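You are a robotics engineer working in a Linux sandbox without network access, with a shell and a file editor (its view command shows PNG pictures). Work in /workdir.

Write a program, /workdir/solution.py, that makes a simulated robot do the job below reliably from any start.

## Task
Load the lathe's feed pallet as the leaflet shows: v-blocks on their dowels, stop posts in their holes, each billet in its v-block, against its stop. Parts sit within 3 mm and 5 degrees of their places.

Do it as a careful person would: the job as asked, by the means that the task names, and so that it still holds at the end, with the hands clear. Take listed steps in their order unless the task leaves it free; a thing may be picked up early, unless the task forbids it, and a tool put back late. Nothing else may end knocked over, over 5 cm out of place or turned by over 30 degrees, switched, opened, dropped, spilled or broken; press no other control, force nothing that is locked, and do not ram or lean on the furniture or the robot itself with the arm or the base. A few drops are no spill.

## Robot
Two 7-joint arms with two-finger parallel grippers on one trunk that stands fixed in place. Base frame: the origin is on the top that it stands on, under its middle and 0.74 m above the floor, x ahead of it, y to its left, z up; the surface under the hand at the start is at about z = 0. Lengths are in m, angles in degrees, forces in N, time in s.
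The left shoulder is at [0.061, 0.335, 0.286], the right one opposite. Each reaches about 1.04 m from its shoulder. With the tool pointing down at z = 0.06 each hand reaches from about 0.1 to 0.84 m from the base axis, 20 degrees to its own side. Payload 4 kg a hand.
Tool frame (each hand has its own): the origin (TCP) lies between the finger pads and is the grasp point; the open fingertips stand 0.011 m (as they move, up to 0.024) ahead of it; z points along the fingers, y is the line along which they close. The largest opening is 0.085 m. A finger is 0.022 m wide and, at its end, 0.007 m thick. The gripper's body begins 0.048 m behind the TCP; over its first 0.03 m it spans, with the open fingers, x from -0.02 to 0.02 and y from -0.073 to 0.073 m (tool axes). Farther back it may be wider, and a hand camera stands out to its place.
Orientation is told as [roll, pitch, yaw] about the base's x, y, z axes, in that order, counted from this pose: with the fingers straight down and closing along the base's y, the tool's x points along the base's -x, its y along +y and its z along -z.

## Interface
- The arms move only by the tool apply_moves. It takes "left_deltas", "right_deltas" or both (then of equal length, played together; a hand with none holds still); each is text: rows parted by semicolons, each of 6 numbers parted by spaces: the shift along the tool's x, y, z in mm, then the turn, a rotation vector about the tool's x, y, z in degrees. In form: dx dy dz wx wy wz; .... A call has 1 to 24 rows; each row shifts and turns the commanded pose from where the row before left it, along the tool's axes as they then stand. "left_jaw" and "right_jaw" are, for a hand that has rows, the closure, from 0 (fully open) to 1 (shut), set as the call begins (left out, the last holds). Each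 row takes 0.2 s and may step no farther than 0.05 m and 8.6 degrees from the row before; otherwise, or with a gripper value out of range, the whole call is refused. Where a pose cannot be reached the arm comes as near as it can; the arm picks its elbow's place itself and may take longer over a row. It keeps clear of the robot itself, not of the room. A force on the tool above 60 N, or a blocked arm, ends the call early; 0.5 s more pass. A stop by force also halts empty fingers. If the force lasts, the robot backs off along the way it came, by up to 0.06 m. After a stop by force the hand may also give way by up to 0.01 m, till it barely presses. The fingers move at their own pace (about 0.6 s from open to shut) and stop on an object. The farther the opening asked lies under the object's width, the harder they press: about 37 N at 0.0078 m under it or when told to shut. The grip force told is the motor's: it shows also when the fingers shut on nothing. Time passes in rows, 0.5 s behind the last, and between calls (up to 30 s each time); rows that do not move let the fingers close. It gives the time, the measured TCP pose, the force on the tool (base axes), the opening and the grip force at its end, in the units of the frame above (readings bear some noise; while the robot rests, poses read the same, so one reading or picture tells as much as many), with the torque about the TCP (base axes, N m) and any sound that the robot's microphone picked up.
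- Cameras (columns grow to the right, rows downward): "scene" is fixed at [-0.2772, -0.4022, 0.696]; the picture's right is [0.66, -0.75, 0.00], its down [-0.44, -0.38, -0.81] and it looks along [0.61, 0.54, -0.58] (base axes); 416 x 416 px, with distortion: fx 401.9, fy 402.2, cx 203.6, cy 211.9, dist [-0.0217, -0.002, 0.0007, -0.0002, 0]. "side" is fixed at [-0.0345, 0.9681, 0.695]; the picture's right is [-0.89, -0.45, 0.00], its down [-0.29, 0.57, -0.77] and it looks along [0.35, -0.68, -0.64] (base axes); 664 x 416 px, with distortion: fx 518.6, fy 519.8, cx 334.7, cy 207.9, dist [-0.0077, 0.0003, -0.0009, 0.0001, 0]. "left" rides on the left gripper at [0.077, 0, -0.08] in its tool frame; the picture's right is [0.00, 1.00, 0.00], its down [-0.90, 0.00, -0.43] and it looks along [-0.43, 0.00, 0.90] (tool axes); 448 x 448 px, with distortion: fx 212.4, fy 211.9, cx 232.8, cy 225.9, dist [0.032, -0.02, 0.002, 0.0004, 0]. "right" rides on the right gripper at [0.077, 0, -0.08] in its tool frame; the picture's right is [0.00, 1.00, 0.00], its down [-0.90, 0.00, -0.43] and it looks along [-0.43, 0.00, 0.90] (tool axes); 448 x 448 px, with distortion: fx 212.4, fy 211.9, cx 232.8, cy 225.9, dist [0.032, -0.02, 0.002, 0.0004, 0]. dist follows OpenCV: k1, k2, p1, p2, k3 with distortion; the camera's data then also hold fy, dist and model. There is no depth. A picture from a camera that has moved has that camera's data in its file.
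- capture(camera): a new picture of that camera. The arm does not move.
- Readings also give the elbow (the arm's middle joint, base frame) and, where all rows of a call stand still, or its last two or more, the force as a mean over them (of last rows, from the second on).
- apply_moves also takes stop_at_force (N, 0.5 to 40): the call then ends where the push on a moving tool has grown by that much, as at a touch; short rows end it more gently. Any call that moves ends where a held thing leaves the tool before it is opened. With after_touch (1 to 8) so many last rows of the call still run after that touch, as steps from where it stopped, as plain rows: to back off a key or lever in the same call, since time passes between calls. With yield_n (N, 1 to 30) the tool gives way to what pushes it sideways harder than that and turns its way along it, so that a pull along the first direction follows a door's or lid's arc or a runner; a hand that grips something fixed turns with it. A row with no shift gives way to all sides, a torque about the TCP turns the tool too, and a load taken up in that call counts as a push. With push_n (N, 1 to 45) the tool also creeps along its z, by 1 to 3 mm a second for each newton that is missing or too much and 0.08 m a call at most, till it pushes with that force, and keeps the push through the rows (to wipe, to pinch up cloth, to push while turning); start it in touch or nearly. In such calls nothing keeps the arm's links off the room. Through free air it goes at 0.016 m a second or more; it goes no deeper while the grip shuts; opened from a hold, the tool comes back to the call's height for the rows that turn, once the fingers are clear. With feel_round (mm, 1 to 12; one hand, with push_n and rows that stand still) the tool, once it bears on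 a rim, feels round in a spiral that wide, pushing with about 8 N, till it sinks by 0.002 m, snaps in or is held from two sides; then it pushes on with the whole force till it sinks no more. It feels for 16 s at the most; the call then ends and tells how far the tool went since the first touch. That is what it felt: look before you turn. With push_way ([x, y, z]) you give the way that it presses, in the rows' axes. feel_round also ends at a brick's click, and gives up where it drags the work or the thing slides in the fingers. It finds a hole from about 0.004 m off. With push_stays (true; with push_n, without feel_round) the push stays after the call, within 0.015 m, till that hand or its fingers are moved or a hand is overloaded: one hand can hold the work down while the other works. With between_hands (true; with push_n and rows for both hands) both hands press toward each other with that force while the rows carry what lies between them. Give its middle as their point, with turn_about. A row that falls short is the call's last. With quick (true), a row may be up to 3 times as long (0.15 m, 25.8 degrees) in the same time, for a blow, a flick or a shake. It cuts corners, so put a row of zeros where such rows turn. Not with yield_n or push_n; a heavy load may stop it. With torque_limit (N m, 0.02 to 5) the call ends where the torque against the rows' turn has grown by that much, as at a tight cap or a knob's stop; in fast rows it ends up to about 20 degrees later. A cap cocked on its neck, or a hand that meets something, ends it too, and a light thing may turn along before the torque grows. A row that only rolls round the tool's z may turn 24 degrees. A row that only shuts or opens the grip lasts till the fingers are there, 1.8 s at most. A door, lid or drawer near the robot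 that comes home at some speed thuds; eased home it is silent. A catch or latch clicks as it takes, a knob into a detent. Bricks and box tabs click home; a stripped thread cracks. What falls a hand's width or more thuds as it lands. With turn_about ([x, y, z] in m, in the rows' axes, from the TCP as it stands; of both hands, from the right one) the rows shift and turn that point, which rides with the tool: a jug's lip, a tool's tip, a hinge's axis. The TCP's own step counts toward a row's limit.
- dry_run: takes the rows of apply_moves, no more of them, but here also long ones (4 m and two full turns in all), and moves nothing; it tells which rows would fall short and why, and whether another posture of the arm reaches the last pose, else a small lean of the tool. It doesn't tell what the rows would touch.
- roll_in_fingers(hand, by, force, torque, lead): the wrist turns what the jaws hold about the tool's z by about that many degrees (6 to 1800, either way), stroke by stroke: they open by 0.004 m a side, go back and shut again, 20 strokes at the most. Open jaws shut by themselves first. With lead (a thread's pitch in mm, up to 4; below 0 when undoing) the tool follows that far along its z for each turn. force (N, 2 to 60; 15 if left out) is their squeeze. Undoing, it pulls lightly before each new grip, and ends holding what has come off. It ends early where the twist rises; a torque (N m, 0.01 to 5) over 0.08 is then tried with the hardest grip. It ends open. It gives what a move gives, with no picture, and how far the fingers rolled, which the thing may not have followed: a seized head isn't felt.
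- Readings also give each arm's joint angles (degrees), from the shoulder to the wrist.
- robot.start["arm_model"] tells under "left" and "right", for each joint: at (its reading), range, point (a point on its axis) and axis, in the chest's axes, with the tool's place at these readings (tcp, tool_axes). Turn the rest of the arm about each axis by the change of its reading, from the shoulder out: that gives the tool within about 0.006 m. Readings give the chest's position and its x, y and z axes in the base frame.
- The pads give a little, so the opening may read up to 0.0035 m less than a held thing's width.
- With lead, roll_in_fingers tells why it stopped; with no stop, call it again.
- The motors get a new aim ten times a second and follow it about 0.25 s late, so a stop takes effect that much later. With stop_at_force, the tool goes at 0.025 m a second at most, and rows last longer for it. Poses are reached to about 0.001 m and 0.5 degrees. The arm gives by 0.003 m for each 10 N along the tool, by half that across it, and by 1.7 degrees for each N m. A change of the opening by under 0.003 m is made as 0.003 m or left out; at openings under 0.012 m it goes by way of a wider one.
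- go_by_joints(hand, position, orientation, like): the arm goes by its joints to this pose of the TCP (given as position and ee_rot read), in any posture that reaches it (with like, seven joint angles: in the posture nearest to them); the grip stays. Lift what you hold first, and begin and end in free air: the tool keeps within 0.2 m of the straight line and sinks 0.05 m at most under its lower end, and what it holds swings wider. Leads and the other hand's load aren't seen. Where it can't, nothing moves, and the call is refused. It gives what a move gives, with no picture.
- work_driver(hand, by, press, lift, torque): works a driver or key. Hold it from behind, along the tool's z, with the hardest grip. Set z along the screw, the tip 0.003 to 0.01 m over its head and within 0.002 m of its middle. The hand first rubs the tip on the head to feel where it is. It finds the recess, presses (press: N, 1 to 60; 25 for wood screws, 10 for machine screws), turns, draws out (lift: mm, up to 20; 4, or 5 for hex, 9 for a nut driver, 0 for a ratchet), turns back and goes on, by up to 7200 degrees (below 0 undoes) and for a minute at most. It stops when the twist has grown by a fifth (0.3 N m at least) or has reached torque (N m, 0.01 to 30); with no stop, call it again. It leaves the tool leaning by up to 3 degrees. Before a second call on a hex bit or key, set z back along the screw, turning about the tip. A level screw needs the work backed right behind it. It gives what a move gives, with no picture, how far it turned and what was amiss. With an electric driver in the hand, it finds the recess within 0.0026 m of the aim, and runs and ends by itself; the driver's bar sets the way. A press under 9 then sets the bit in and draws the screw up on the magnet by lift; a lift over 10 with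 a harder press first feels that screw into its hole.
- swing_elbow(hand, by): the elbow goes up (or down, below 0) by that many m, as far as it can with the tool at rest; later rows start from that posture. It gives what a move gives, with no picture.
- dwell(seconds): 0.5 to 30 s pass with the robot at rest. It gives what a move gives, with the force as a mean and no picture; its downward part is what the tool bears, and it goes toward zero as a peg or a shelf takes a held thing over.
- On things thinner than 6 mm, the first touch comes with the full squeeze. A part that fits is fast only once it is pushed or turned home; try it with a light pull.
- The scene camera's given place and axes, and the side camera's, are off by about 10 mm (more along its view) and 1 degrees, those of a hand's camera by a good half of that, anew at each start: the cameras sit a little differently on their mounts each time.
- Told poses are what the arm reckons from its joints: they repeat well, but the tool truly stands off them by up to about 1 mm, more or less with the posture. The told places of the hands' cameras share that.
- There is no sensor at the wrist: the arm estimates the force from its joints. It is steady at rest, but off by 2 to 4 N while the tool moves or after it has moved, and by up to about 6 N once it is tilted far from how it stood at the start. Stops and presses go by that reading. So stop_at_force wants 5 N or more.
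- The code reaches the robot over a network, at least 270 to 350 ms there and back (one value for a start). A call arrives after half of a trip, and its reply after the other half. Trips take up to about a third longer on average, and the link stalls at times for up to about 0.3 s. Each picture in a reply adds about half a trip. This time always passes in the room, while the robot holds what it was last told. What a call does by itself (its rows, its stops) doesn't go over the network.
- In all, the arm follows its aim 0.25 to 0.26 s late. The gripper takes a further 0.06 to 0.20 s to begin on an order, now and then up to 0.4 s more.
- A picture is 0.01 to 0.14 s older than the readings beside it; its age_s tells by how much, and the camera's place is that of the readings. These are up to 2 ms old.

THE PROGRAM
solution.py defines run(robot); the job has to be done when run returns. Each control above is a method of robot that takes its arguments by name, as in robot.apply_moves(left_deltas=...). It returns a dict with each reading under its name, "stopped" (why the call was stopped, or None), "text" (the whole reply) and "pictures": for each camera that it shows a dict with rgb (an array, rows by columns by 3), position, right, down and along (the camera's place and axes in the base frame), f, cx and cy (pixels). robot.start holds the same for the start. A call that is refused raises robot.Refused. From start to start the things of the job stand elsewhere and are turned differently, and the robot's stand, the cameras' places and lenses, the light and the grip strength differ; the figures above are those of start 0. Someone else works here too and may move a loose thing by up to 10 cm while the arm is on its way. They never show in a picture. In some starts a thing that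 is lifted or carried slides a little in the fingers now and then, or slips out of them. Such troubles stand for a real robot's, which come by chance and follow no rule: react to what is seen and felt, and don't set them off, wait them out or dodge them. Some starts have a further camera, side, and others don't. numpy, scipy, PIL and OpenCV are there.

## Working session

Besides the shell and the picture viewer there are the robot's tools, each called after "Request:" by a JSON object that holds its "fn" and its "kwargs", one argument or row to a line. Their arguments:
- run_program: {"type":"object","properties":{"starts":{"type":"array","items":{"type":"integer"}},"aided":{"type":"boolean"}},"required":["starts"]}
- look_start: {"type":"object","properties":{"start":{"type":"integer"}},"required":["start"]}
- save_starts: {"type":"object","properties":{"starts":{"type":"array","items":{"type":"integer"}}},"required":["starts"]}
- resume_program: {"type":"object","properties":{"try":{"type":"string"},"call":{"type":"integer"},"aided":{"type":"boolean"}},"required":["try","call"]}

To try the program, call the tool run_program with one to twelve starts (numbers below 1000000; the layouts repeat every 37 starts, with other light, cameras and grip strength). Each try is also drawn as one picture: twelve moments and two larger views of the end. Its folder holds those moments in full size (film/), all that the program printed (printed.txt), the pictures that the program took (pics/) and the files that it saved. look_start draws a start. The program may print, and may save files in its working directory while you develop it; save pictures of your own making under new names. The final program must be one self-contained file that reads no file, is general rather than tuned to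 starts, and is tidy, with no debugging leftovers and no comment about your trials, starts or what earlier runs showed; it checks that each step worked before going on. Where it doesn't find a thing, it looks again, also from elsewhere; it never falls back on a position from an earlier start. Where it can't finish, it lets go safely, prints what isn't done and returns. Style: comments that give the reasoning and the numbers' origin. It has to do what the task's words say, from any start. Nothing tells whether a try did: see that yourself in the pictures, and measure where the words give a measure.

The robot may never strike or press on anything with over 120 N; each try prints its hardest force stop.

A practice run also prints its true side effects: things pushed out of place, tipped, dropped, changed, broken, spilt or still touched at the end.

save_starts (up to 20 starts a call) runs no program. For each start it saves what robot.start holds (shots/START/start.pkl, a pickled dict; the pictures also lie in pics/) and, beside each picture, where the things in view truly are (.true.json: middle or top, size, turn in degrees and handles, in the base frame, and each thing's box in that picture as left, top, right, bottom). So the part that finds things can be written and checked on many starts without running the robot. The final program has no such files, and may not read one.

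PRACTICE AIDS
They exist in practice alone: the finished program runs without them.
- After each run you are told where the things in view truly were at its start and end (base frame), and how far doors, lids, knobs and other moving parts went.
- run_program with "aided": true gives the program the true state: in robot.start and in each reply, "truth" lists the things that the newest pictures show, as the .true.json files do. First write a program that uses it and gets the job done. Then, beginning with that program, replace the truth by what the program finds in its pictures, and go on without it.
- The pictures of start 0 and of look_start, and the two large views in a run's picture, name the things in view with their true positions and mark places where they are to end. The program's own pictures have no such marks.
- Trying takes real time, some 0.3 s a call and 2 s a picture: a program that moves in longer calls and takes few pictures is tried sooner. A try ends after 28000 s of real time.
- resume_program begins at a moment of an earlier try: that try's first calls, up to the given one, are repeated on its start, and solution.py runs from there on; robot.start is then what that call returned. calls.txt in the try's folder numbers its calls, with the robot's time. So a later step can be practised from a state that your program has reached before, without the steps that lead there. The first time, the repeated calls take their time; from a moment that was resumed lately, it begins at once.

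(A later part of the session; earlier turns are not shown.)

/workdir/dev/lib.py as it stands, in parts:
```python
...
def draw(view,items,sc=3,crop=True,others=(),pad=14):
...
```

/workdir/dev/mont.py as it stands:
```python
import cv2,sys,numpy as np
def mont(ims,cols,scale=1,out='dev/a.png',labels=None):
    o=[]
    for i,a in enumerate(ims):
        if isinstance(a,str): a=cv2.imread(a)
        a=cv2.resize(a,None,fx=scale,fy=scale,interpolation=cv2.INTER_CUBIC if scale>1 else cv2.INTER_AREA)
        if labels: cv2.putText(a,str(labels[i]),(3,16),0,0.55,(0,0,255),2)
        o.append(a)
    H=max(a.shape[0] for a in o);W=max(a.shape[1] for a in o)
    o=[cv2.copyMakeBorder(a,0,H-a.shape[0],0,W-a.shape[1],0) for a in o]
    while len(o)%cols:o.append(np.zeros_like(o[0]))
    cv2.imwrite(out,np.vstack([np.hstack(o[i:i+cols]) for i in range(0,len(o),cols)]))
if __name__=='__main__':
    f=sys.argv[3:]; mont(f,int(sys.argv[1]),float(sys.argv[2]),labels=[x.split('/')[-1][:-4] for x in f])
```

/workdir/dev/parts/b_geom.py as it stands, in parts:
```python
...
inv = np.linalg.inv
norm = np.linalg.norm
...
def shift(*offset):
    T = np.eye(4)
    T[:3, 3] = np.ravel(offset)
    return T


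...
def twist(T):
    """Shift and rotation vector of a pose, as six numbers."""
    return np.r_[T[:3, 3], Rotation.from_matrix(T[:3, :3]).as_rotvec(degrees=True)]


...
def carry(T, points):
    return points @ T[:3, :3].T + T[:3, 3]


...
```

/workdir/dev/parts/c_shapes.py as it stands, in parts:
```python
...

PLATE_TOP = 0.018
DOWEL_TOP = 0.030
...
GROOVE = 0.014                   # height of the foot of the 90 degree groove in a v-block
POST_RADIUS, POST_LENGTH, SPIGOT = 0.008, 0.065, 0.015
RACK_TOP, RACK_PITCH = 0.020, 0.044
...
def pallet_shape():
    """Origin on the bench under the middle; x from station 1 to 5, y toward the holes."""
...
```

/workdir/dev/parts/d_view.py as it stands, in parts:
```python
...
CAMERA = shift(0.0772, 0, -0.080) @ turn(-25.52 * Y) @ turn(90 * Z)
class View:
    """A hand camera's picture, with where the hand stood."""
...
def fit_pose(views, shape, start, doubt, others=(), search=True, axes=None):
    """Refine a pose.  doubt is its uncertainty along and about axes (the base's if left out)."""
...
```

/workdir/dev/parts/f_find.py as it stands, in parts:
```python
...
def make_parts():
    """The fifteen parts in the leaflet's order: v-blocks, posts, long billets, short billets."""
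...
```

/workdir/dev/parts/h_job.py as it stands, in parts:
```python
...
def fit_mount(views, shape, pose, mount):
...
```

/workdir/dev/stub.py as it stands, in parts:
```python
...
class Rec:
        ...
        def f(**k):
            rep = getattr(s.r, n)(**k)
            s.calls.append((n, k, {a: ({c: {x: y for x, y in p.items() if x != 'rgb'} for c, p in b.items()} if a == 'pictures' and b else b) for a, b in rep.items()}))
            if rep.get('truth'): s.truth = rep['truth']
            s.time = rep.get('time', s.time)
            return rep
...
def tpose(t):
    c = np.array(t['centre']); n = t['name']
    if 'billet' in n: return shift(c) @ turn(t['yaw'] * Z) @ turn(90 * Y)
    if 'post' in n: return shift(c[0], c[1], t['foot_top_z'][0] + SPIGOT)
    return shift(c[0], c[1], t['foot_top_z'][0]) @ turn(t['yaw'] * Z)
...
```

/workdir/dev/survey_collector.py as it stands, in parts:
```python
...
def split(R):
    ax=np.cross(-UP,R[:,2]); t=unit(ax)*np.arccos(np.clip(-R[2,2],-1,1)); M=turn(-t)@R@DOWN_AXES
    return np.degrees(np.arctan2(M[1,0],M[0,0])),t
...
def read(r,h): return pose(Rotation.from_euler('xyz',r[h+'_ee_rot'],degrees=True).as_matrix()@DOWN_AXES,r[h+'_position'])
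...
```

```bash
cd /workdir && cut -c1-170 runs/009_start36/printed.txt | awk 'NF' | sed -n '1,32p;72,100p;140,215p'; ls runs/009_start36 runs/009_start36/pics | head -20
```

```text
31 88s calib left 0.8121437815708783
42 120s calib right 0.837222865800775
42 120s plan blue v-block 0.73 left [4.6000e-01 5.3700e+00 3.0000e-02 1.3000e+00 7.8900e+00 1.7063e+02] (0.048, 0.064)
46 133s measure blue v-block sup 0.76 n 166 err(0.7 0.4 -0.9) tilt 0 moved(0.7 0.4 -0.4)
49 137s measure blue v-block sup 0.74 n 322 err(0.5 0.3 -1.5) tilt 0 moved(-0.2 -0.0 -0.6)
58 148s down off (0.7 -0.1 -0.0) 0.3deg F (0.2 0.5 0.4) gap 64.3 
59 150s shut off (0.8 -0.1 -0.1) 0.3deg F (0.0 0.2 0.6) gap 48.0 
60 150s load blue v-block sup 0.68 n 131 err(0.1 0.1 -1.7) tilt 0 vs grip(-0.1 -0.0 -0.3)(-0.5 -0.2 -0.1)
62 154s up off (-0.3 -0.0 -0.1) 0.2deg F (-2.3 -0.4 -0.7) gap 48.0 
63 154s load blue v-block sup 0.63 n 131 err(0.7 0.4 -1.8) tilt 0 vs grip(0.0 0.0 -0.3)(-0.5 -0.2 -0.1)
65 158s load blue v-block sup 0.64 n 131 err(0.1 -0.5 -0.9) tilt 0 vs grip(0.3 0.0 0.1)(0.5 -0.2 -0.1)
65 158s measure pallet sup 0.80 n 202 err(1.4 -0.3 0.4) tilt 0 moved(-0.0 -1.2 0.3)
73 168s settled off (-0.1 -0.6 0.3) 0.3deg F (-2.1 0.8 -1.1) gap 48.0 
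74 168s load blue v-block sup 0.66 n 130 err(0.3 -0.3 -1.3) tilt 0 vs grip(0.4 -0.0 0.2)(0.8 -0.3 -0.2)
74 168s measure pallet sup 0.64 n 166 err(0.1 -0.2 -0.4) tilt 0 moved(-1.3 0.1 -0.7)
82 177s settled off (-0.4 -0.1 -0.0) 0.4deg F (-3.2 -0.4 -0.5) gap 48.0 
83 179s seated off (-0.4 0.1 0.4) 0.4deg F (-2.2 1.1 6.1) gap 48.0 
86 183s measure blue v-block sup 0.69 n 122 err(0.4 -0.2 -1.5) tilt 0 moved(-0.5 -0.1 0.4)
87 185s plan green v-block 0.94 left [3.4000e-01 3.9960e+01 3.0000e-02 2.2200e+00 1.5850e+01 1.7204e+02] (0.048, 0.064)
89 188s measure green v-block sup 0.71 n 156 err(0.1 -0.4 -1.0) tilt 0 moved(0.1 -0.4 -1.0)
92 192s measure green v-block sup 0.71 n 301 err(-0.2 -0.5 -1.5) tilt 0 moved(-0.3 -0.1 -0.5)
97 199s down off (0.1 -0.1 0.2) 0.2deg F (0.1 0.7 0.7) gap 64.3 
98 201s shut off (-0.1 0.1 0.5) 0.2deg F (0.2 0.4 0.8) gap 48.0 
99 201s load green v-block sup 0.72 n 119 err(-0.6 -1.0 -1.6) tilt 0 vs grip(-0.1 -0.0 -0.3)(0.2 0.2 0.0)
101 205s up off (0.4 -0.2 0.5) 0.2deg F (-0.4 -0.1 -1.6) gap 48.0 
102 205s load green v-block sup 0.67 n 119 err(-1.3 0.1 -1.9) tilt 0 vs grip(-0.2 -0.1 -0.3)(0.1 0.2 0.1)
104 210s load green v-block sup 0.62 n 119 err(0.2 -0.6 -1.2) tilt 1 vs grip(0.2 0.1 -0.1)(-0.0 0.2 0.1)
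104 210s measure pallet sup 0.69 n 265 err(0.7 -0.2 -0.5) tilt 0 moved(0.6 -0.0 -0.1)
108 216s settled off (0.2 0.2 -0.0) 0.2deg F (-2.6 0.1 -0.1) gap 48.0 
109 216s load green v-block sup 0.69 n 119 err(-0.2 -0.5 -1.6) tilt 0 vs grip(0.1 0.1 -0.1)(-0.0 0.2 0.1)
109 216s measure pallet sup 0.58 n 242 err(0.5 -0.6 -0.4) tilt 0 moved(-0.2 -0.3 0.1)
111 219s settled off (-0.1 0.0 -0.1) 0.2deg F (-2.3 0.6 -0.2) gap 48.0 
217 384s load white v-block sup 0.64 n 122 err(0.8 -0.0 -1.5) tilt 1 vs grip(0.3 0.3 -0.7)(-1.1 -0.3 -0.4)
219 388s up off (0.1 0.3 0.8) 0.3deg F (-1.5 -1.7 -2.8) gap 48.0 
220 388s load white v-block sup 0.56 n 120 err(-0.2 -0.6 -1.2) tilt 1 vs grip(0.2 0.2 -0.6)(-0.9 -0.1 -0.2)
223 396s load white v-block sup 0.56 n 121 err(0.6 -0.7 -0.7) tilt 1 vs grip(-0.2 0.1 -0.5)(-0.8 -0.2 -0.3)
223 396s measure pallet sup 0.89 n 232 err(1.2 -0.1 -0.6) tilt 0 moved(0.5 -0.3 -0.5)
231 406s settled off (0.5 -0.2 0.5) 0.5deg F (-1.0 0.9 -2.0) gap 48.0 
232 406s load white v-block sup 0.60 n 122 err(0.5 -0.6 -0.9) tilt 1 vs grip(-0.2 0.1 -0.5)(-1.0 -0.3 -0.3)
232 406s measure pallet sup 0.71 n 158 err(0.7 0.0 -1.1) tilt 0 moved(-0.5 0.1 -0.5)
240 415s settled off (0.2 0.3 -0.3) 0.4deg F (-0.7 -0.4 -2.6) gap 48.0 
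241 418s seated off (0.4 0.3 1.7) 0.4deg F (-0.9 0.3 -1.1) gap 48.0 stopped in row 6 (left hand): the force on the tool changed by as much as was asked; the c
244 421s measure white v-block sup 0.74 n 110 err(0.2 0.1 -0.5) tilt 0 moved(-0.1 0.2 1.1)
245 423s plan stop post 1 0.08 left [ 5.1000e-01 -3.8140e+01  7.0000e-02  0.0000e+00 -0.0000e+00  1.8814e+02] (0.016, 0.032)
247 426s measure stop post 1 sup 0.52 n 52 err(1.9 -0.6 -0.7) tilt 0 moved(1.9 -0.6 -0.2)
250 429s measure stop post 1 sup 0.49 n 104 err(2.0 -0.6 -1.0) tilt 0 moved(0.1 -0.0 -0.3)
259 441s down off (-0.1 0.8 -0.2) 0.3deg F (0.0 0.7 -1.8) gap 32.0 
260 443s shut off (-0.2 0.5 -0.3) 0.4deg F (0.2 0.3 -1.8) gap 16.0 
261 443s load stop post 1 sup 0.43 n 32 err(1.9 -0.9 -0.9) tilt 0 vs grip(0.1 0.0 0.0)(0.1 0.0 -0.0)
263 447s up off (0.2 0.2 -0.1) 0.3deg F (-1.2 -0.2 -3.3) gap 16.0 
264 447s load stop post 1 sup 0.58 n 32 err(2.3 -0.9 -0.4) tilt 0 vs grip(-0.1 0.1 0.5)(0.4 0.7 -0.0)
266 451s load stop post 1 sup 0.58 n 33 err(1.8 -2.4 -0.6) tilt 0 vs grip(0.2 -0.3 0.4)(-0.1 0.1 0.0)
266 451s measure pallet sup 0.84 n 247 err(1.2 -0.1 -0.4) tilt 0 moved(0.5 -0.2 0.7)
274 461s settled off (-0.4 -0.1 -0.4) 0.4deg F (-0.4 -0.2 -1.9) gap 16.0 
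275 461s load stop post 1 sup 0.65 n 33 err(1.3 -2.1 0.1) tilt 0 vs grip(0.1 0.0 0.1)(0.1 0.2 -0.0)
275 461s measure pallet sup 0.72 n 215 err(0.7 0.1 -0.0) tilt 0 moved(-0.5 0.3 0.3)
283 470s settled off (0.5 0.5 -0.4) 0.4deg F (-1.0 0.1 -2.2) gap 16.0 
284 472s seated off (0.5 -0.1 2.8) 0.7deg F (-1.5 -0.9 0.0) gap 15.7 stopped in row 7 (left hand): the force on the tool changed by as much as was asked; the c
287 476s measure stop post 1 sup 0.68 n 52 err(0.6 -0.9 -3.5) tilt 0 moved(0.1 -0.1 0.0)
288 478s plan stop post 2 0.01 left [ 4.9000e-01 -3.4080e+01  7.0000e-02  0.0000e+00 -0.0000e+00  2.7408e+02] (0.016, 0.032)
290 483s measure stop post 2 sup 0.66 n 52 err(1.3 1.3 -0.7) tilt 0 moved(1.3 1.3 -0.2)
375 597s measure pallet sup 0.79 n 308 err(1.3 -0.4 -0.2) tilt 0 moved(0.0 -0.3 -0.3)
381 604s settled off (0.0 -0.0 0.3) 0.3deg F (-1.7 1.6 -1.0) gap 16.0 
382 604s load stop post 4 sup 0.58 n 33 err(1.9 0.3 -0.4) tilt 0 vs grip(0.5 -0.0 -0.1)(-0.9 0.0 0.0)
382 604s measure pallet sup 0.80 n 239 err(1.4 0.1 0.1) tilt 0 moved(0.1 0.5 0.3)
386 609s settled off (0.3 0.2 0.1) 0.2deg F (-2.2 1.1 -1.5) gap 16.0 
387 612s seated off (0.4 0.2 2.6) 0.2deg F (-0.5 1.1 0.1) gap 16.0 stopped in row 7 (left hand): the force on the tool changed by as much as was asked; the c
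390 615s measure stop post 4 sup 0.63 n 52 err(0.1 0.3 -3.4) tilt 0 moved(-0.5 0.1 -0.0)
391 617s plan stop post 5 0.00 left [ 4.3000e-01 -1.9320e+01  7.0000e-02  0.0000e+00 -0.0000e+00  2.8932e+02] (0.016, 0.032)
393 621s measure stop post 5 sup 0.67 n 52 err(0.1 1.6 -0.6) tilt 0 moved(0.1 1.6 -0.1)
396 625s measure stop post 5 sup 0.70 n 104 err(0.1 1.3 -0.8) tilt 0 moved(0.0 -0.3 -0.2)
405 636s down off (-0.3 -0.6 -0.0) 0.5deg F (0.2 0.8 -0.8) gap 31.7 
406 638s shut off (-0.3 -0.7 0.1) 0.5deg F (0.4 0.7 -0.5) gap 16.0 
407 638s load stop post 5 sup 0.65 n 33 err(-0.3 1.8 -0.8) tilt 0 vs grip(0.1 0.8 -0.4)(-0.1 -0.1 0.0)
409 642s up off (-0.6 -0.1 0.3) 0.5deg F (0.1 0.8 -1.5) gap 16.0 
410 642s load stop post 5 sup 0.64 n 33 err(0.6 1.2 0.1) tilt 0 vs grip(0.1 0.6 -0.3)(-0.5 -0.1 0.0)
412 646s load stop post 5 sup 0.56 n 36 err(1.5 0.1 -1.0) tilt 0 vs grip(0.3 0.2 -0.6)(0.1 0.0 0.0)
412 646s measure pallet sup 0.81 n 219 err(1.3 0.0 -0.4) tilt 0 moved(-0.2 -0.0 -0.5)
420 656s settled off (-0.0 -0.1 0.2) 0.3deg F (-0.9 0.6 -1.1) gap 16.0 
421 656s load stop post 5 sup 0.62 n 33 err(1.8 -0.0 -0.9) tilt 0 vs grip(0.6 0.0 -0.4)(-0.5 -0.0 0.0)
421 656s measure pallet sup 0.79 n 138 err(1.4 0.3 -0.2) tilt 0 moved(0.1 0.2 0.2)
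423 659s settled off (-0.1 -0.1 -0.3) 0.2deg F (-1.0 0.7 -1.4) gap 16.0 
424 662s seated off (0.4 -0.4 3.2) 0.3deg F (0.0 1.2 1.4) gap 16.0 stopped in row 7 (left hand): the force on the tool changed by as much as was asked; the c
427 665s measure stop post 5 sup 0.66 n 52 err(0.6 -0.0 -3.8) tilt 0 moved(0.2 -0.3 -0.1)
428 667s plan brass billet 1.12 left [ 6.0000e-01 -6.4460e+01  4.0000e-02  0.0000e+00 -0.0000e+00  1.5446e+02] (0.025, 0.041)
brass billet no clear way for the left hand
428 667s plan nylon billet 0.95 left [ 5.9000e-01 -7.7570e+01  3.0000e-02  0.0000e+00 -0.0000e+00  1.5057e+02] (0.04, 0.056)
430 675s measure nylon billet sup 0.87 n 129 err(0.6 -0.6 -0.0) tilt 0 moved(0.6 -0.6 -0.0)
433 678s measure nylon billet sup 0.87 n 258 err(0.6 -0.5 -0.3) tilt 0 moved(-0.0 0.1 -0.3)
438 685s down off (0.2 -0.1 -0.1) 0.3deg F (-0.8 0.0 0.4) gap 56.3 
439 687s shut off (0.3 -0.5 0.4) 0.3deg F (-1.0 -0.6 3.0) gap 39.7 
440 687s load nylon billet sup 0.76 n 110 err(0.2 -1.1 -0.6) tilt 1 vs grip(0.1 -0.1 -0.4)(-0.1 0.5 -0.0)
442 691s up off (0.3 -0.1 -0.1) 0.3deg F (0.5 -0.3 -3.3) gap 39.7 
443 691s load nylon billet sup 0.73 n 110 err(0.1 -0.7 -0.5) tilt 1 vs grip(0.1 -0.2 -0.6)(-0.1 0.8 -0.0)
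446 699s load nylon billet sup 0.76 n 111 err(0.1 -0.8 -0.6) tilt 1 vs grip(0.2 -0.0 -0.3)(-0.2 0.3 -0.0)
446 699s measure pallet sup 0.83 n 231 err(1.3 -0.5 0.2) tilt 0 moved(-0.1 -0.8 0.4)
454 709s settled off (0.0 -0.6 0.6) 0.3deg F (-0.7 -0.1 -2.4) gap 39.7 
455 709s load nylon billet sup 0.75 n 111 err(0.2 -0.5 -0.4) tilt 1 vs grip(0.1 -0.0 -0.3)(-0.2 0.4 0.0)
455 709s measure pallet sup 0.78 n 146 err(1.2 -0.4 -0.3) tilt 0 moved(-0.1 0.2 -0.5)
463 718s settled off (-0.4 -0.1 -0.3) 0.4deg F (-0.7 -0.3 -2.7) gap 39.7 
464 720s seated off (-0.3 0.3 1.0) 0.3deg F (-0.6 0.4 -2.2) gap 39.7 stopped in row 5 (left hand): the force on the tool changed by as much as was asked; the c
466 723s slid off (2.6 0.3 1.2) 0.4deg F (-1.6 0.9 -1.2) gap 39.7 
469 726s measure nylon billet sup 0.86 n 124 err(0.9 -0.4 0.3) tilt 2 moved(0.7 -0.1 1.3)
470 728s plan aluminium billet 0.75 left [ 6.7000e-01 -6.1320e+01  5.0000e-02  3.8400e+00  7.0200e+00  1.5132e+02] (0.045, 0.061)
473 736s measure aluminium billet sup 0.56 n 129 err(0.6 0.1 -1.2) tilt 0 moved(0.6 0.1 -1.2)
476 739s measure aluminium billet sup 0.57 n 258 err(0.6 0.2 -1.3) tilt 0 moved(-0.0 0.0 -0.2)
485 750s down off (-0.8 -0.2 0.0) 0.5deg F (-0.9 -2.0 -0.3) gap 60.8 
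486 752s shut off (0.0 0.1 0.6) 0.6deg F (1.9 -2.2 -0.3) gap 44.8 
487 752s load aluminium billet sup 0.63 n 109 err(0.6 0.4 -0.3) tilt 0 vs grip(0.1 0.4 0.6)(-0.1 -0.9 -0.0)
489 758s up off (-0.5 0.7 0.1) 0.6deg F (-1.0 0.3 -5.2) gap 44.8 
490 758s load aluminium billet sup 0.68 n 110 err(1.0 -0.5 -0.6) tilt 0 vs grip(0.0 -0.1 0.1)(-0.0 -0.1 -0.0)
493 766s load aluminium billet sup 0.59 n 108 err(-0.1 -0.4 -1.2) tilt 1 vs grip(-0.4 -0.0 -0.3)(0.2 0.1 0.0)
493 766s measure pallet sup 0.80 n 129 err(1.2 -0.3 0.1) tilt 0 moved(0.1 0.1 0.4)
501 776s settled off (0.6 -0.5 -0.3) 0.4deg F (0.5 0.1 -6.2) gap 44.8 
502 776s load aluminium billet sup 0.63 n 108 err(0.4 -0.1 -1.3) tilt 1 vs grip(-0.5 0.1 -0.3)(-0.1 0.1 0.0)
502 776s measure pallet sup 0.69 n 79 err(0.5 -0.2 -0.2) tilt 0 moved(-0.7 0.1 -0.3)
508 783s settled off (0.2 0.2 -0.1) 0.3deg F (-0.3 -0.5 -6.0) gap 44.8 
509 785s seated off (-0.5 -0.1 -0.0) 0.4deg F (-0.8 -0.1 -0.8) gap 44.8 
511 788s slid off (2.6 -0.1 0.5) 0.3deg F (-0.5 -0.9 -6.3) gap 44.8 
514 791s measure aluminium billet sup 0.46 n 122 err(-1.3 8.8 -1.9) tilt 3 moved(-0.6 9.0 -0.4)
515 793s plan steel billet 1.26 left [ 6.6000e-01 -4.8080e+01  4.0000e-02 -5.3400e+00 -5.9500e+00  1.3808e+02] (0.032, 0.048)
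518 801s measure steel billet sup 0.68 n 101 err(0.6 0.5 -3.0) tilt 0 moved(0.6 0.5 -3.0)
521 804s measure steel billet sup 0.67 n 202 err(0.7 0.6 -3.4) tilt 0 moved(0.1 0.0 -0.5)
530 816s down off (-0.1 0.5 -0.2) 0.3deg F (-0.1 -0.2 -0.2) gap 48.3 
531 818s shut off (-0.1 0.6 -0.2) 0.3deg F (-0.2 -0.2 -0.1) gap 32.0 
532 818s load steel billet sup 0.63 n 79 err(0.9 0.1 -2.2) tilt 0 vs grip(0.1 -0.2 0.9)(0.0 0.7 0.0)
534 822s up off (0.1 0.5 -0.5) 0.4deg F (-0.2 0.8 -6.6) gap 32.0 
535 822s load steel billet sup 0.78 n 79 err(0.1 0.1 -2.5) tilt 0 vs grip(0.1 -0.1 0.7)(0.0 0.6 0.0)
537 826s load steel billet sup 0.67 n 81 err(1.8 -0.2 -0.4) tilt 0 vs grip(1.3 -0.0 2.3)(0.0 -0.7 -0.0)
537 826s measure pallet sup 0.85 n 181 err(1.5 -0.3 -0.1) tilt 0 moved(1.0 -0.1 0.1)
545 837s settled off (-0.5 -0.6 0.1) 0.2deg F (-0.7 -0.8 -7.1) gap 32.0 
546 837s load steel billet sup 0.64 n 79 err(-0.5 0.0 -2.0) tilt 0 vs grip(-0.3 0.1 1.2)(-0.1 -0.9 -0.0)
546 837s measure pallet sup 0.83 n 144 err(1.3 -0.3 -0.5) tilt 0 moved(-0.2 -0.0 -0.3)
552 844s settled off (-0.4 -0.1 -0.1) 0.2deg F (-0.7 -0.2 -6.5) gap 32.0 
553 846s seated off (-0.1 -0.2 0.1) 0.2deg F (1.3 2.1 -1.0) gap 32.0 
555 848s slid off (2.7 -0.6 0.2) 0.2deg F (-0.9 0.6 -7.0) gap 32.0 
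558 852s measure steel billet sup 0.39 n 87 err(-1.2 7.2 -2.4) tilt 6 moved(-0.6 7.5 -1.5)
runs/009_start36:
calls.pkl
calls.txt
film
film.png
pics
printed.txt
solution.py

runs/009_start36/pics:
000_left.json
000_left.png
000_right.json
000_right.png
000_scene.json
000_scene.png
000_side.json
000_side.png
008_left.json
008_left.png
```

View /workdir/runs/009_start36/film.png

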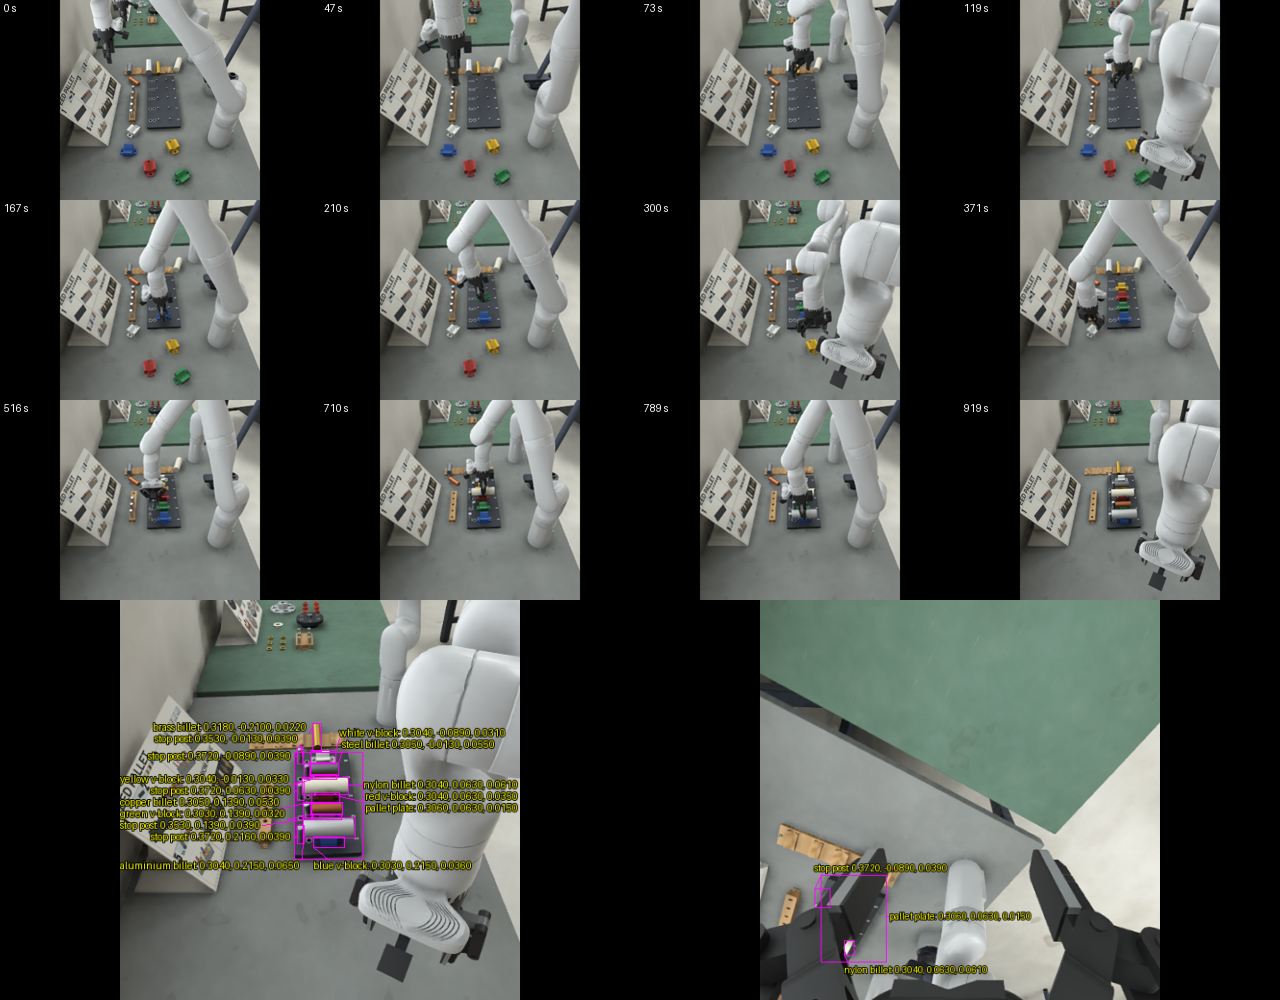

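```bash
cd /workdir
cat > dev/rec.py <<'EOF'
exec(open('/workdir/dev/lib.py').read())
def load(run):
    d=glob.glob(f'/workdir/runs/{run}*')[0]; C=pickle.load(open(d+'/calls.pkl','rb')); return d,C
def picture(d,C,i):
    "i = 1-based call number"
    n,k,r=C[i-1]; side=k['camera']; p=dict(r['pictures'][side]); p['rgb']=cv2.imread(f'{d}/pics/{i:03d}_{side}.png')[...,::-1]
    gap=next(c[2][side+'_finger_gap'] for c in C[i-2::-1] if side+'_finger_gap' in c[2])
    return p,gap,side,r.get('truth')
def view(d,C,i,M=None):
    p,gap,side,t=picture(d,C,i); v=View(p,gap,M[side] if M else CAMERA.copy()); v.side=side; v.truth=t; v.i=i; return v
def captures(C): return [i+1 for i,c in enumerate(C) if c[0]=='capture']
EOF
python3 -c "
exec(open('dev/rec.py').read())
d,C=load('009'); print(captures(C)); print(sorted(glob.glob(d+'/pics/*png'))[4:10])
mont([f'{d}/pics/{i:03d}_left.png' for i in (49,63,74,86,250,264,275,287,476,502,514,558)],4,1)
"
```

```text
[6, 8, 11, 14, 16, 19, 25, 27, 29, 31, 36, 38, 40, 42, 46, 49, 60, 63, 65, 74, 86, 89, 92, 99, 102, 104, 109, 115, 118, 121, 128, 131, 133, 142, 154, 160, 163, 174, 177, 180, 185, 197, 203, 206, 217, 220, 223, 232, 244, 247, 250, 261, 264, 266, 275, 287, 290, 293, 304, 307, 309, 314, 326, 329, 332, 339, 342, 344, 349, 355, 358, 361, 370, 373, 375, 382, 390, 393, 396, 407, 410, 412, 421, 427, 430, 433, 440, 443, 446, 455, 469, 473, 476, 487, 490, 493, 502, 514, 518, 521, 532, 535, 537, 546, 558, 561, 564, 575, 578, 580, 589, 603]
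['/workdir/runs/009_start36/pics/008_left.png', '/workdir/runs/009_start36/pics/011_left.png', '/workdir/runs/009_start36/pics/015_left.png', '/workdir/runs/009_start36/pics/019_right.png', '/workdir/runs/009_start36/pics/022_right.png', '/workdir/runs/009_start36/pics/026_right.png'][ WARN:0@0.303] global loadsave.cpp:275 findDecoder imread_('/workdir/runs/009_start36/pics/049_left.png'): can't open/read file: check file path/integrity
Traceback (most recent call last):
  File "<string>", line 4, in <module>
    mont([f'{d}/pics/{i:03d}_left.png' for i in (49,63,74,86,250,264,275,287,476,502,514,558)],4,1)
    ~~~~^^^^^^^^^^^^^^^^^^^^^^^^^^^^^^^^^^^^^^^^^^^^^^^^^^^^^^^^^^^^^^^^^^^^^^^^^^^^^^^^^^^^^^^^^^^
  File "/workdir/dev/mont.py", line 6, in mont
    a=cv2.resize(a,None,fx=scale,fy=scale,interpolation=cv2.INTER_CUBIC if scale>1 else cv2.INTER_AREA)
cv2.error: OpenCV(4.12.0) /io/opencv/modules/imgproc/src/resize.cpp:4208: error: (-215:Assertion failed) !ssize.empty() in function 'resize'
```

View /workdir/dev/a.png

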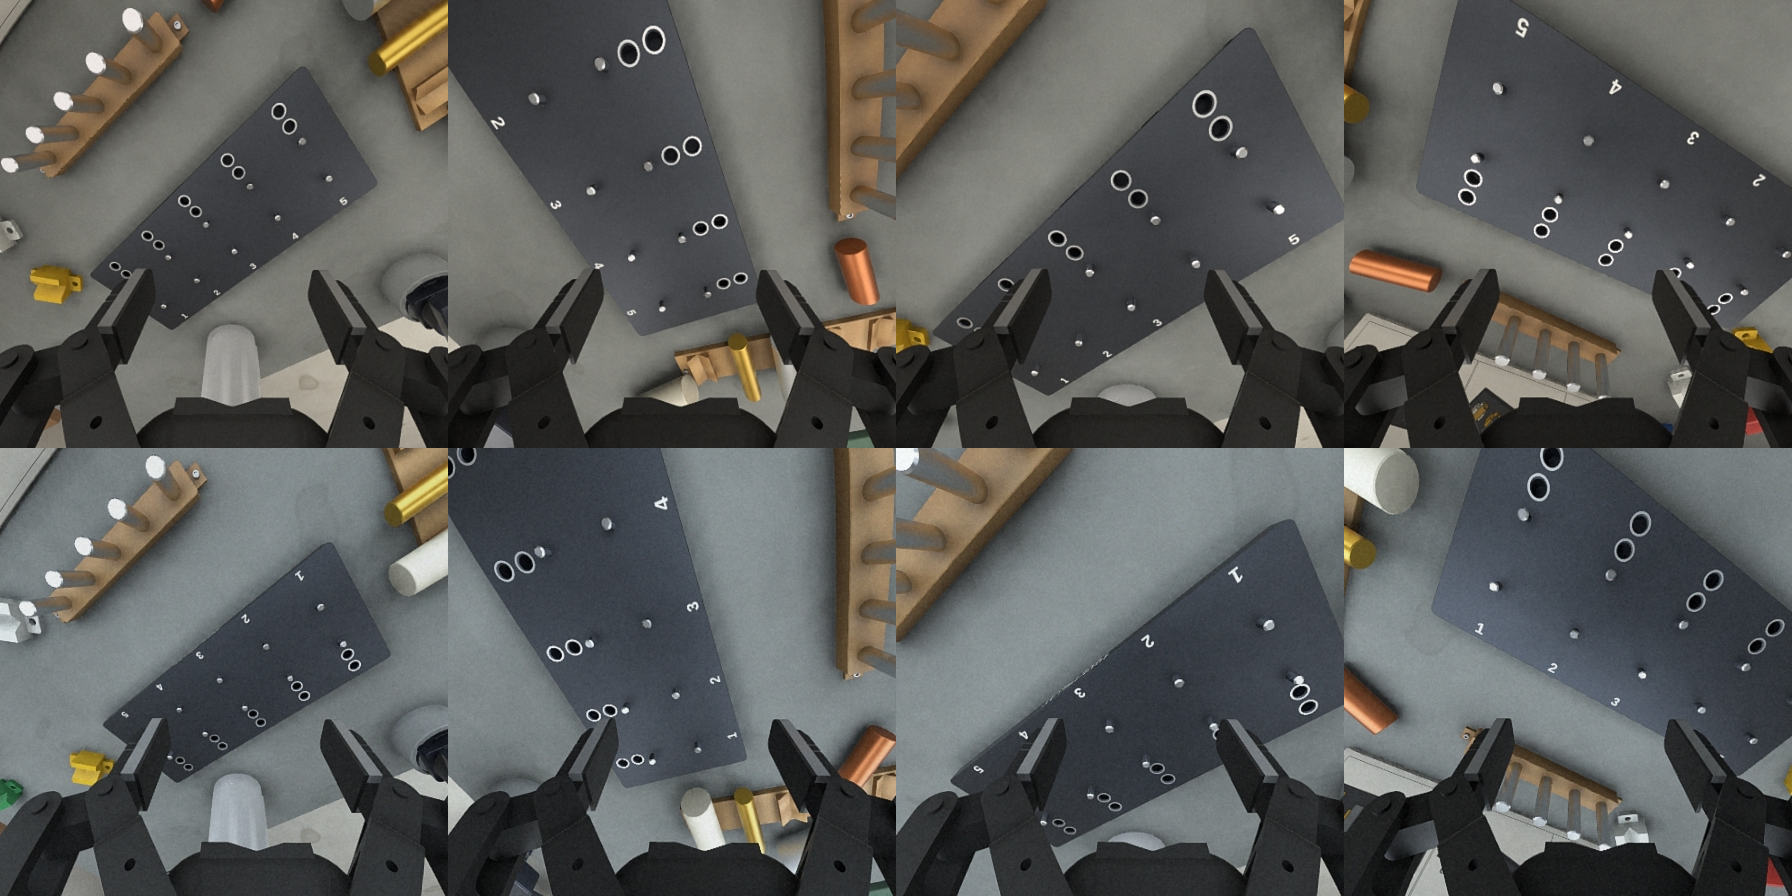

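```bash
cd /workdir && cat > dev/rec.py <<'EOF'
exec(open('/workdir/dev/lib.py').read())
class Run:
    def __init__(s,run):
        s.d=glob.glob(f'/workdir/runs/{run}*')[0]; s.C=pickle.load(open(s.d+'/calls.pkl','rb'))
        s.caps=[i+1 for i,c in enumerate(s.C) if c[0]=='capture']
        fs=sorted((f for f in glob.glob(s.d+'/pics/*.png') if '/000_' not in f),key=lambda f:int(f.split('/')[-1].split('_')[0]))
        s.file=dict(zip(s.caps,fs)); s.M={h:CAMERA.copy() for h in('left','right')}
    def picture(s,i):
        n,k,r=s.C[i-1]; side=k['camera']; p=dict(r['pictures'][side]); p['rgb']=cv2.imread(s.file[i])[...,::-1]
        gap=next((c[2][side+'_finger_gap'] for c in s.C[i-2::-1] if side+'_finger_gap' in c[2]),.085)
        return p,gap,side,r.get('truth')
    def view(s,i):
        p,gap,side,t=s.picture(i); v=View(p,gap,s.M[side]); v.side=side; v.truth=t; v.i=i; return v
    def show(s,idx,cols=4,sc=1): mont([s.file[i] for i in idx],cols,sc,labels=idx)
EOF
python3 -c "
exec(open('dev/rec.py').read())
R=Run('009'); print(len(R.caps),len(glob.glob(R.d+'/pics/*png'))); R.show((49,63,74,86,250,264,275,287,476,502,514,558))
"; head -12 runs/009_start36/calls.txt | cut -c1-150; du -sh runs/009_start36; df -h /workdir | tail -1
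```

```text
112 116
1 2.5 s apply_moves
2 12.0 s go_by_joints
3 14.3 s apply_moves
4 23.6 s go_by_joints
5 24.6 s apply_moves
6 25.0 s capture
7 29.1 s apply_moves
8 29.4 s capture
9 35.3 s apply_moves
10 37.2 s apply_moves
11 37.5 s capture
12 41.6 s apply_moves
31M	runs/009_start36
/dev/vda        252G  1.9G   80G   3% /
```

View /workdir/dev/a.png

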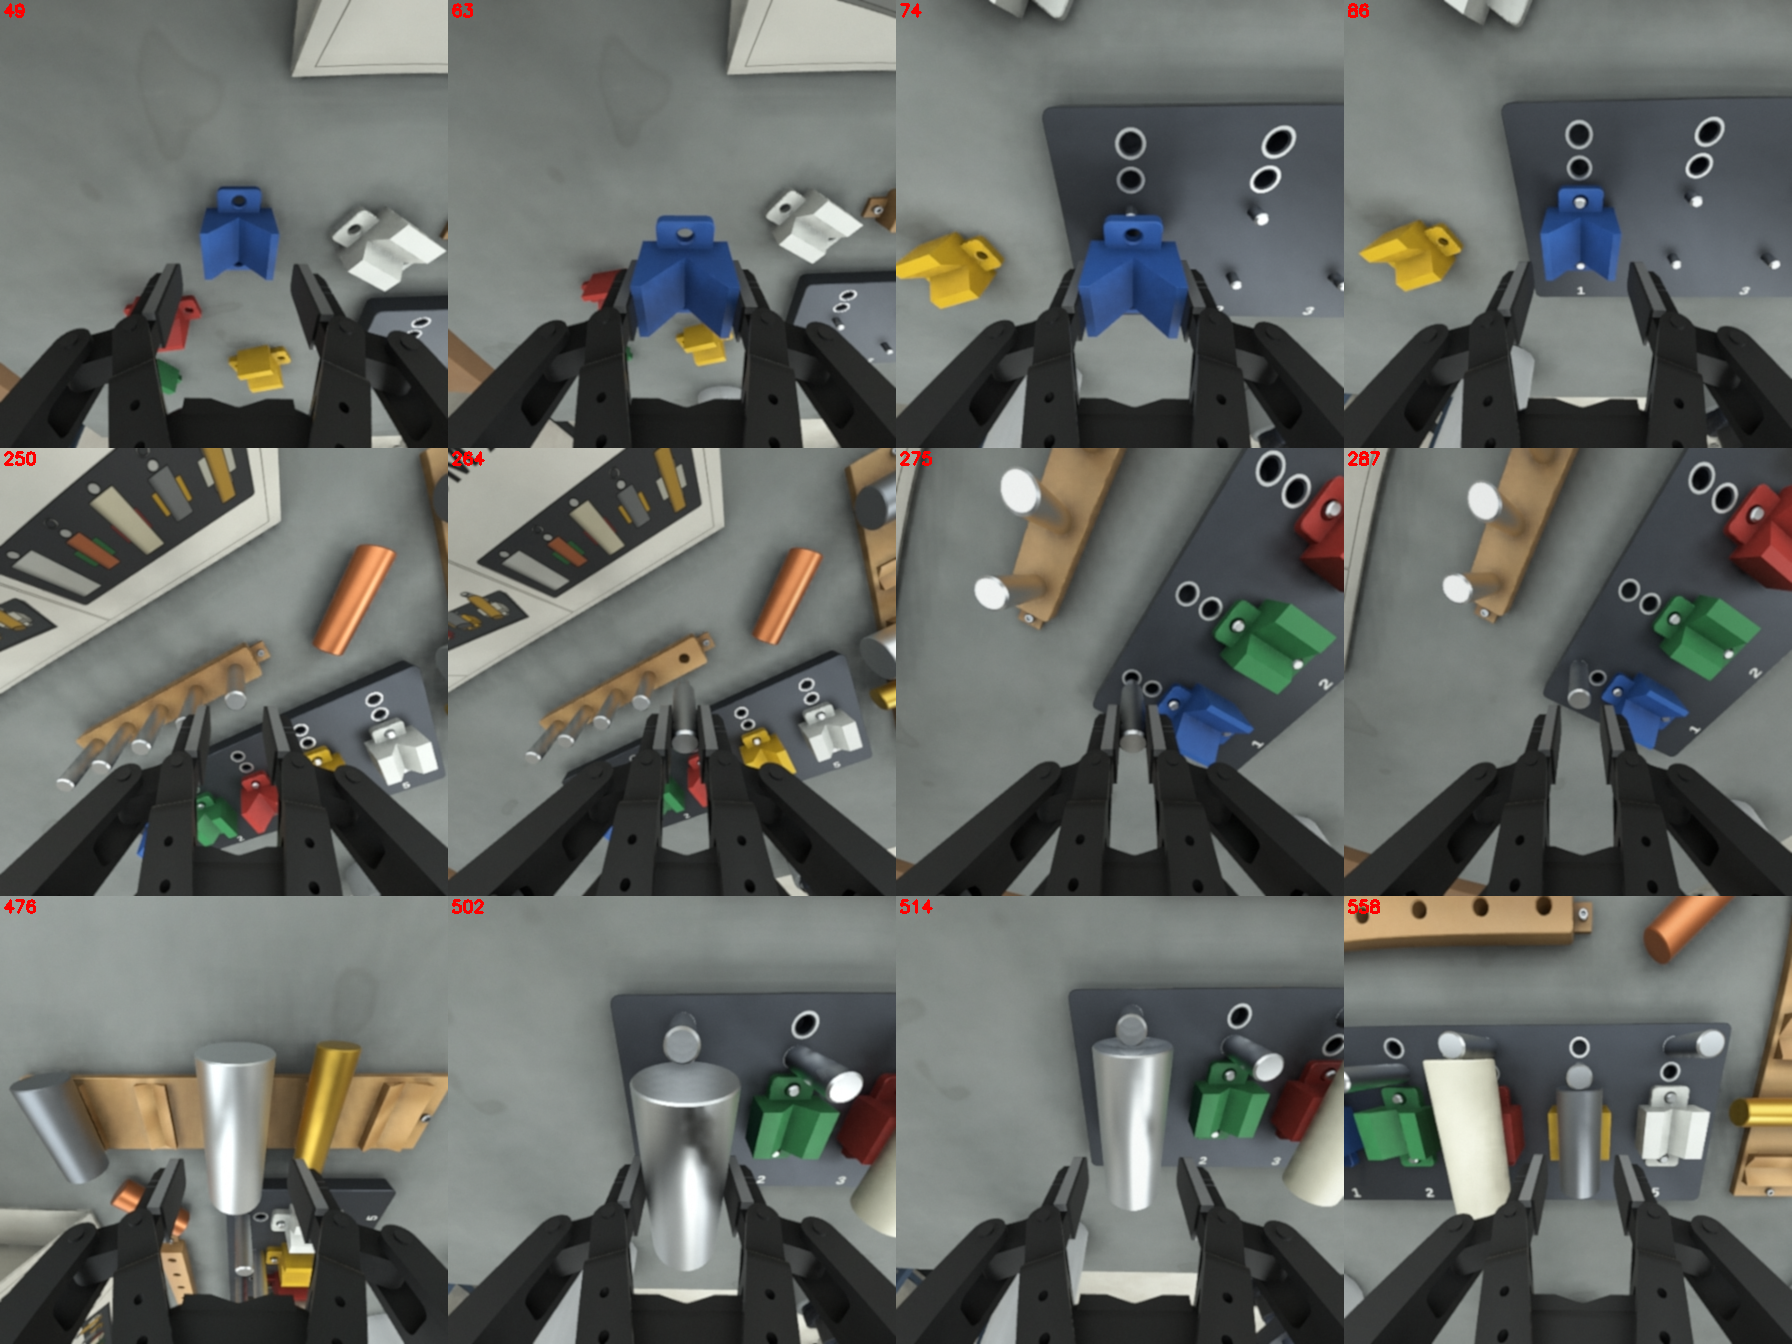

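```bash
cd /workdir && sed -i 's/^PLATE_TOP = 0.018/PLATE_TOP = 0.019/; s/= 0.008, 0.065, 0.015/= 0.008, 0.065, 0.012/' dev/parts/c_shapes.py && cat >> dev/rec.py <<'EOF'
    def calib(s,idx={'left':(25,27,29,31),'right':(36,38,40,42)}):
        for h in idx:
            vs=[s.view(i) for i in idx[h]]; P=tpose([t for t in vs[0].truth if 'pallet' in t['name']][0])
            m,P,sup=fit_mount(vs,pallet_shape(),P,CAMERA.copy()); s.M[h][:]=m; s.P=P
            print(h,(twist(inv(CAMERA)@m)*[1e3,1e3,1e3,1,1,1]).round(2),twist(P).round(4),round(sup,2))
def near(v,name,pt=None):
    ts=[t for t in v.truth if name in t['name']]
    pt=carry(v.hand,np.array([0,0,.03])) if pt is None else pt
    return min(ts,key=lambda t:norm(np.array(t['centre'])-pt))
EOF
python3 -c "
exec(open('dev/rec.py').read())
R=Run('009'); R.calib(); ims=[]
SH={p.name:p.shape for p in make_parts()}
for i,name,key in ((63,'blue','blue v-block'),(49,'blue','blue v-block'),(86,'blue','blue v-block'),(232,'white','white v-block'),(264,'post','stop post 1'),(287,'post','stop post 1'),(307,'post','stop post 1'),(410,'post','stop post 1'),(502,'alu','aluminium billet'),(514,'alu','aluminium billet'),(558,'steel','steel billet'),(535,'steel','steel billet')):
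    v=R.view(i); t=near(v,name); T=tpose(t)
    if name=='post': T=shift(t['centre'])@shift(0,0,SPIGOT-POST_LENGTH/2)
    T2,s,n=fit_pose([v],SH[key],T,(.001,.001,.001,1,1,1),search=False); print(i,name,round(s,2),n,(twist(T2@inv(T))[3:]).round(1),((T2-T)[:3,3]*1e3).round(1))
    im=draw(v,[(SH[key],T2)],sc=6,pad=8); k=440/max(im.shape[:2]); ims.append(cv2.resize(im,None,fx=k,fy=k,interpolation=cv2.INTER_AREA))
mont(ims,4,1)
"
```

```text
left [-1.16 -2.38 -3.53 -0.27 -0.41 -0.07] [ 3.07400e-01  6.26000e-02 -0.00000e+00  0.00000e+00  0.00000e+00
 -8.97651e+01] 0.81
right [ 6.39 -2.71  1.85  0.58 -0.17 -0.31] [ 3.07400e-01  6.39000e-02  0.00000e+00 -0.00000e+00 -0.00000e+00
 -9.02905e+01] 0.84
63 blue 0.63 131 [-0.4  0.2  0.2] [ 0.5  0.3 -0.4]
49 blue 0.74 162 [0.1 0.7 0.2] [ 0.2  0.4 -0.2]
86 blue 0.6 156 [0.1 0.5 0.2] [ 0.3 -0.2  0.1]
232 white 0.61 121 [-0.3  0.2 -0.2] [ 0.4 -0.6  0.4]
264 post 0.5 34 [ 0.  -0.2  0. ] [0.3 0.4 0. ]
287 post 0.61 65 [-0.1  0.  -0. ] [0.1 0.2 0.1]
307 post 0.67 34 [-0.4 -0.   0. ] [ 0.   0.  -0.4]
410 post 0.63 34 [-0.2 -0.3  0. ] [ 0.5 -0.1 -0.1]
502 alu 0.63 108 [-0.  -0.2  0.2] [ 0.5 -0.1 -0.4]
514 alu 0.61 129 [-0.  0. -0.] [ 0.1 -0.2  0. ]
558 steel 0.55 101 [ 0.  -0.2  0.3] [ 0.   0.  -0.4]
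535 steel 0.77 79 [ 0.5  0.  -0. ] [ 0.1  0.1 -1.1]
```

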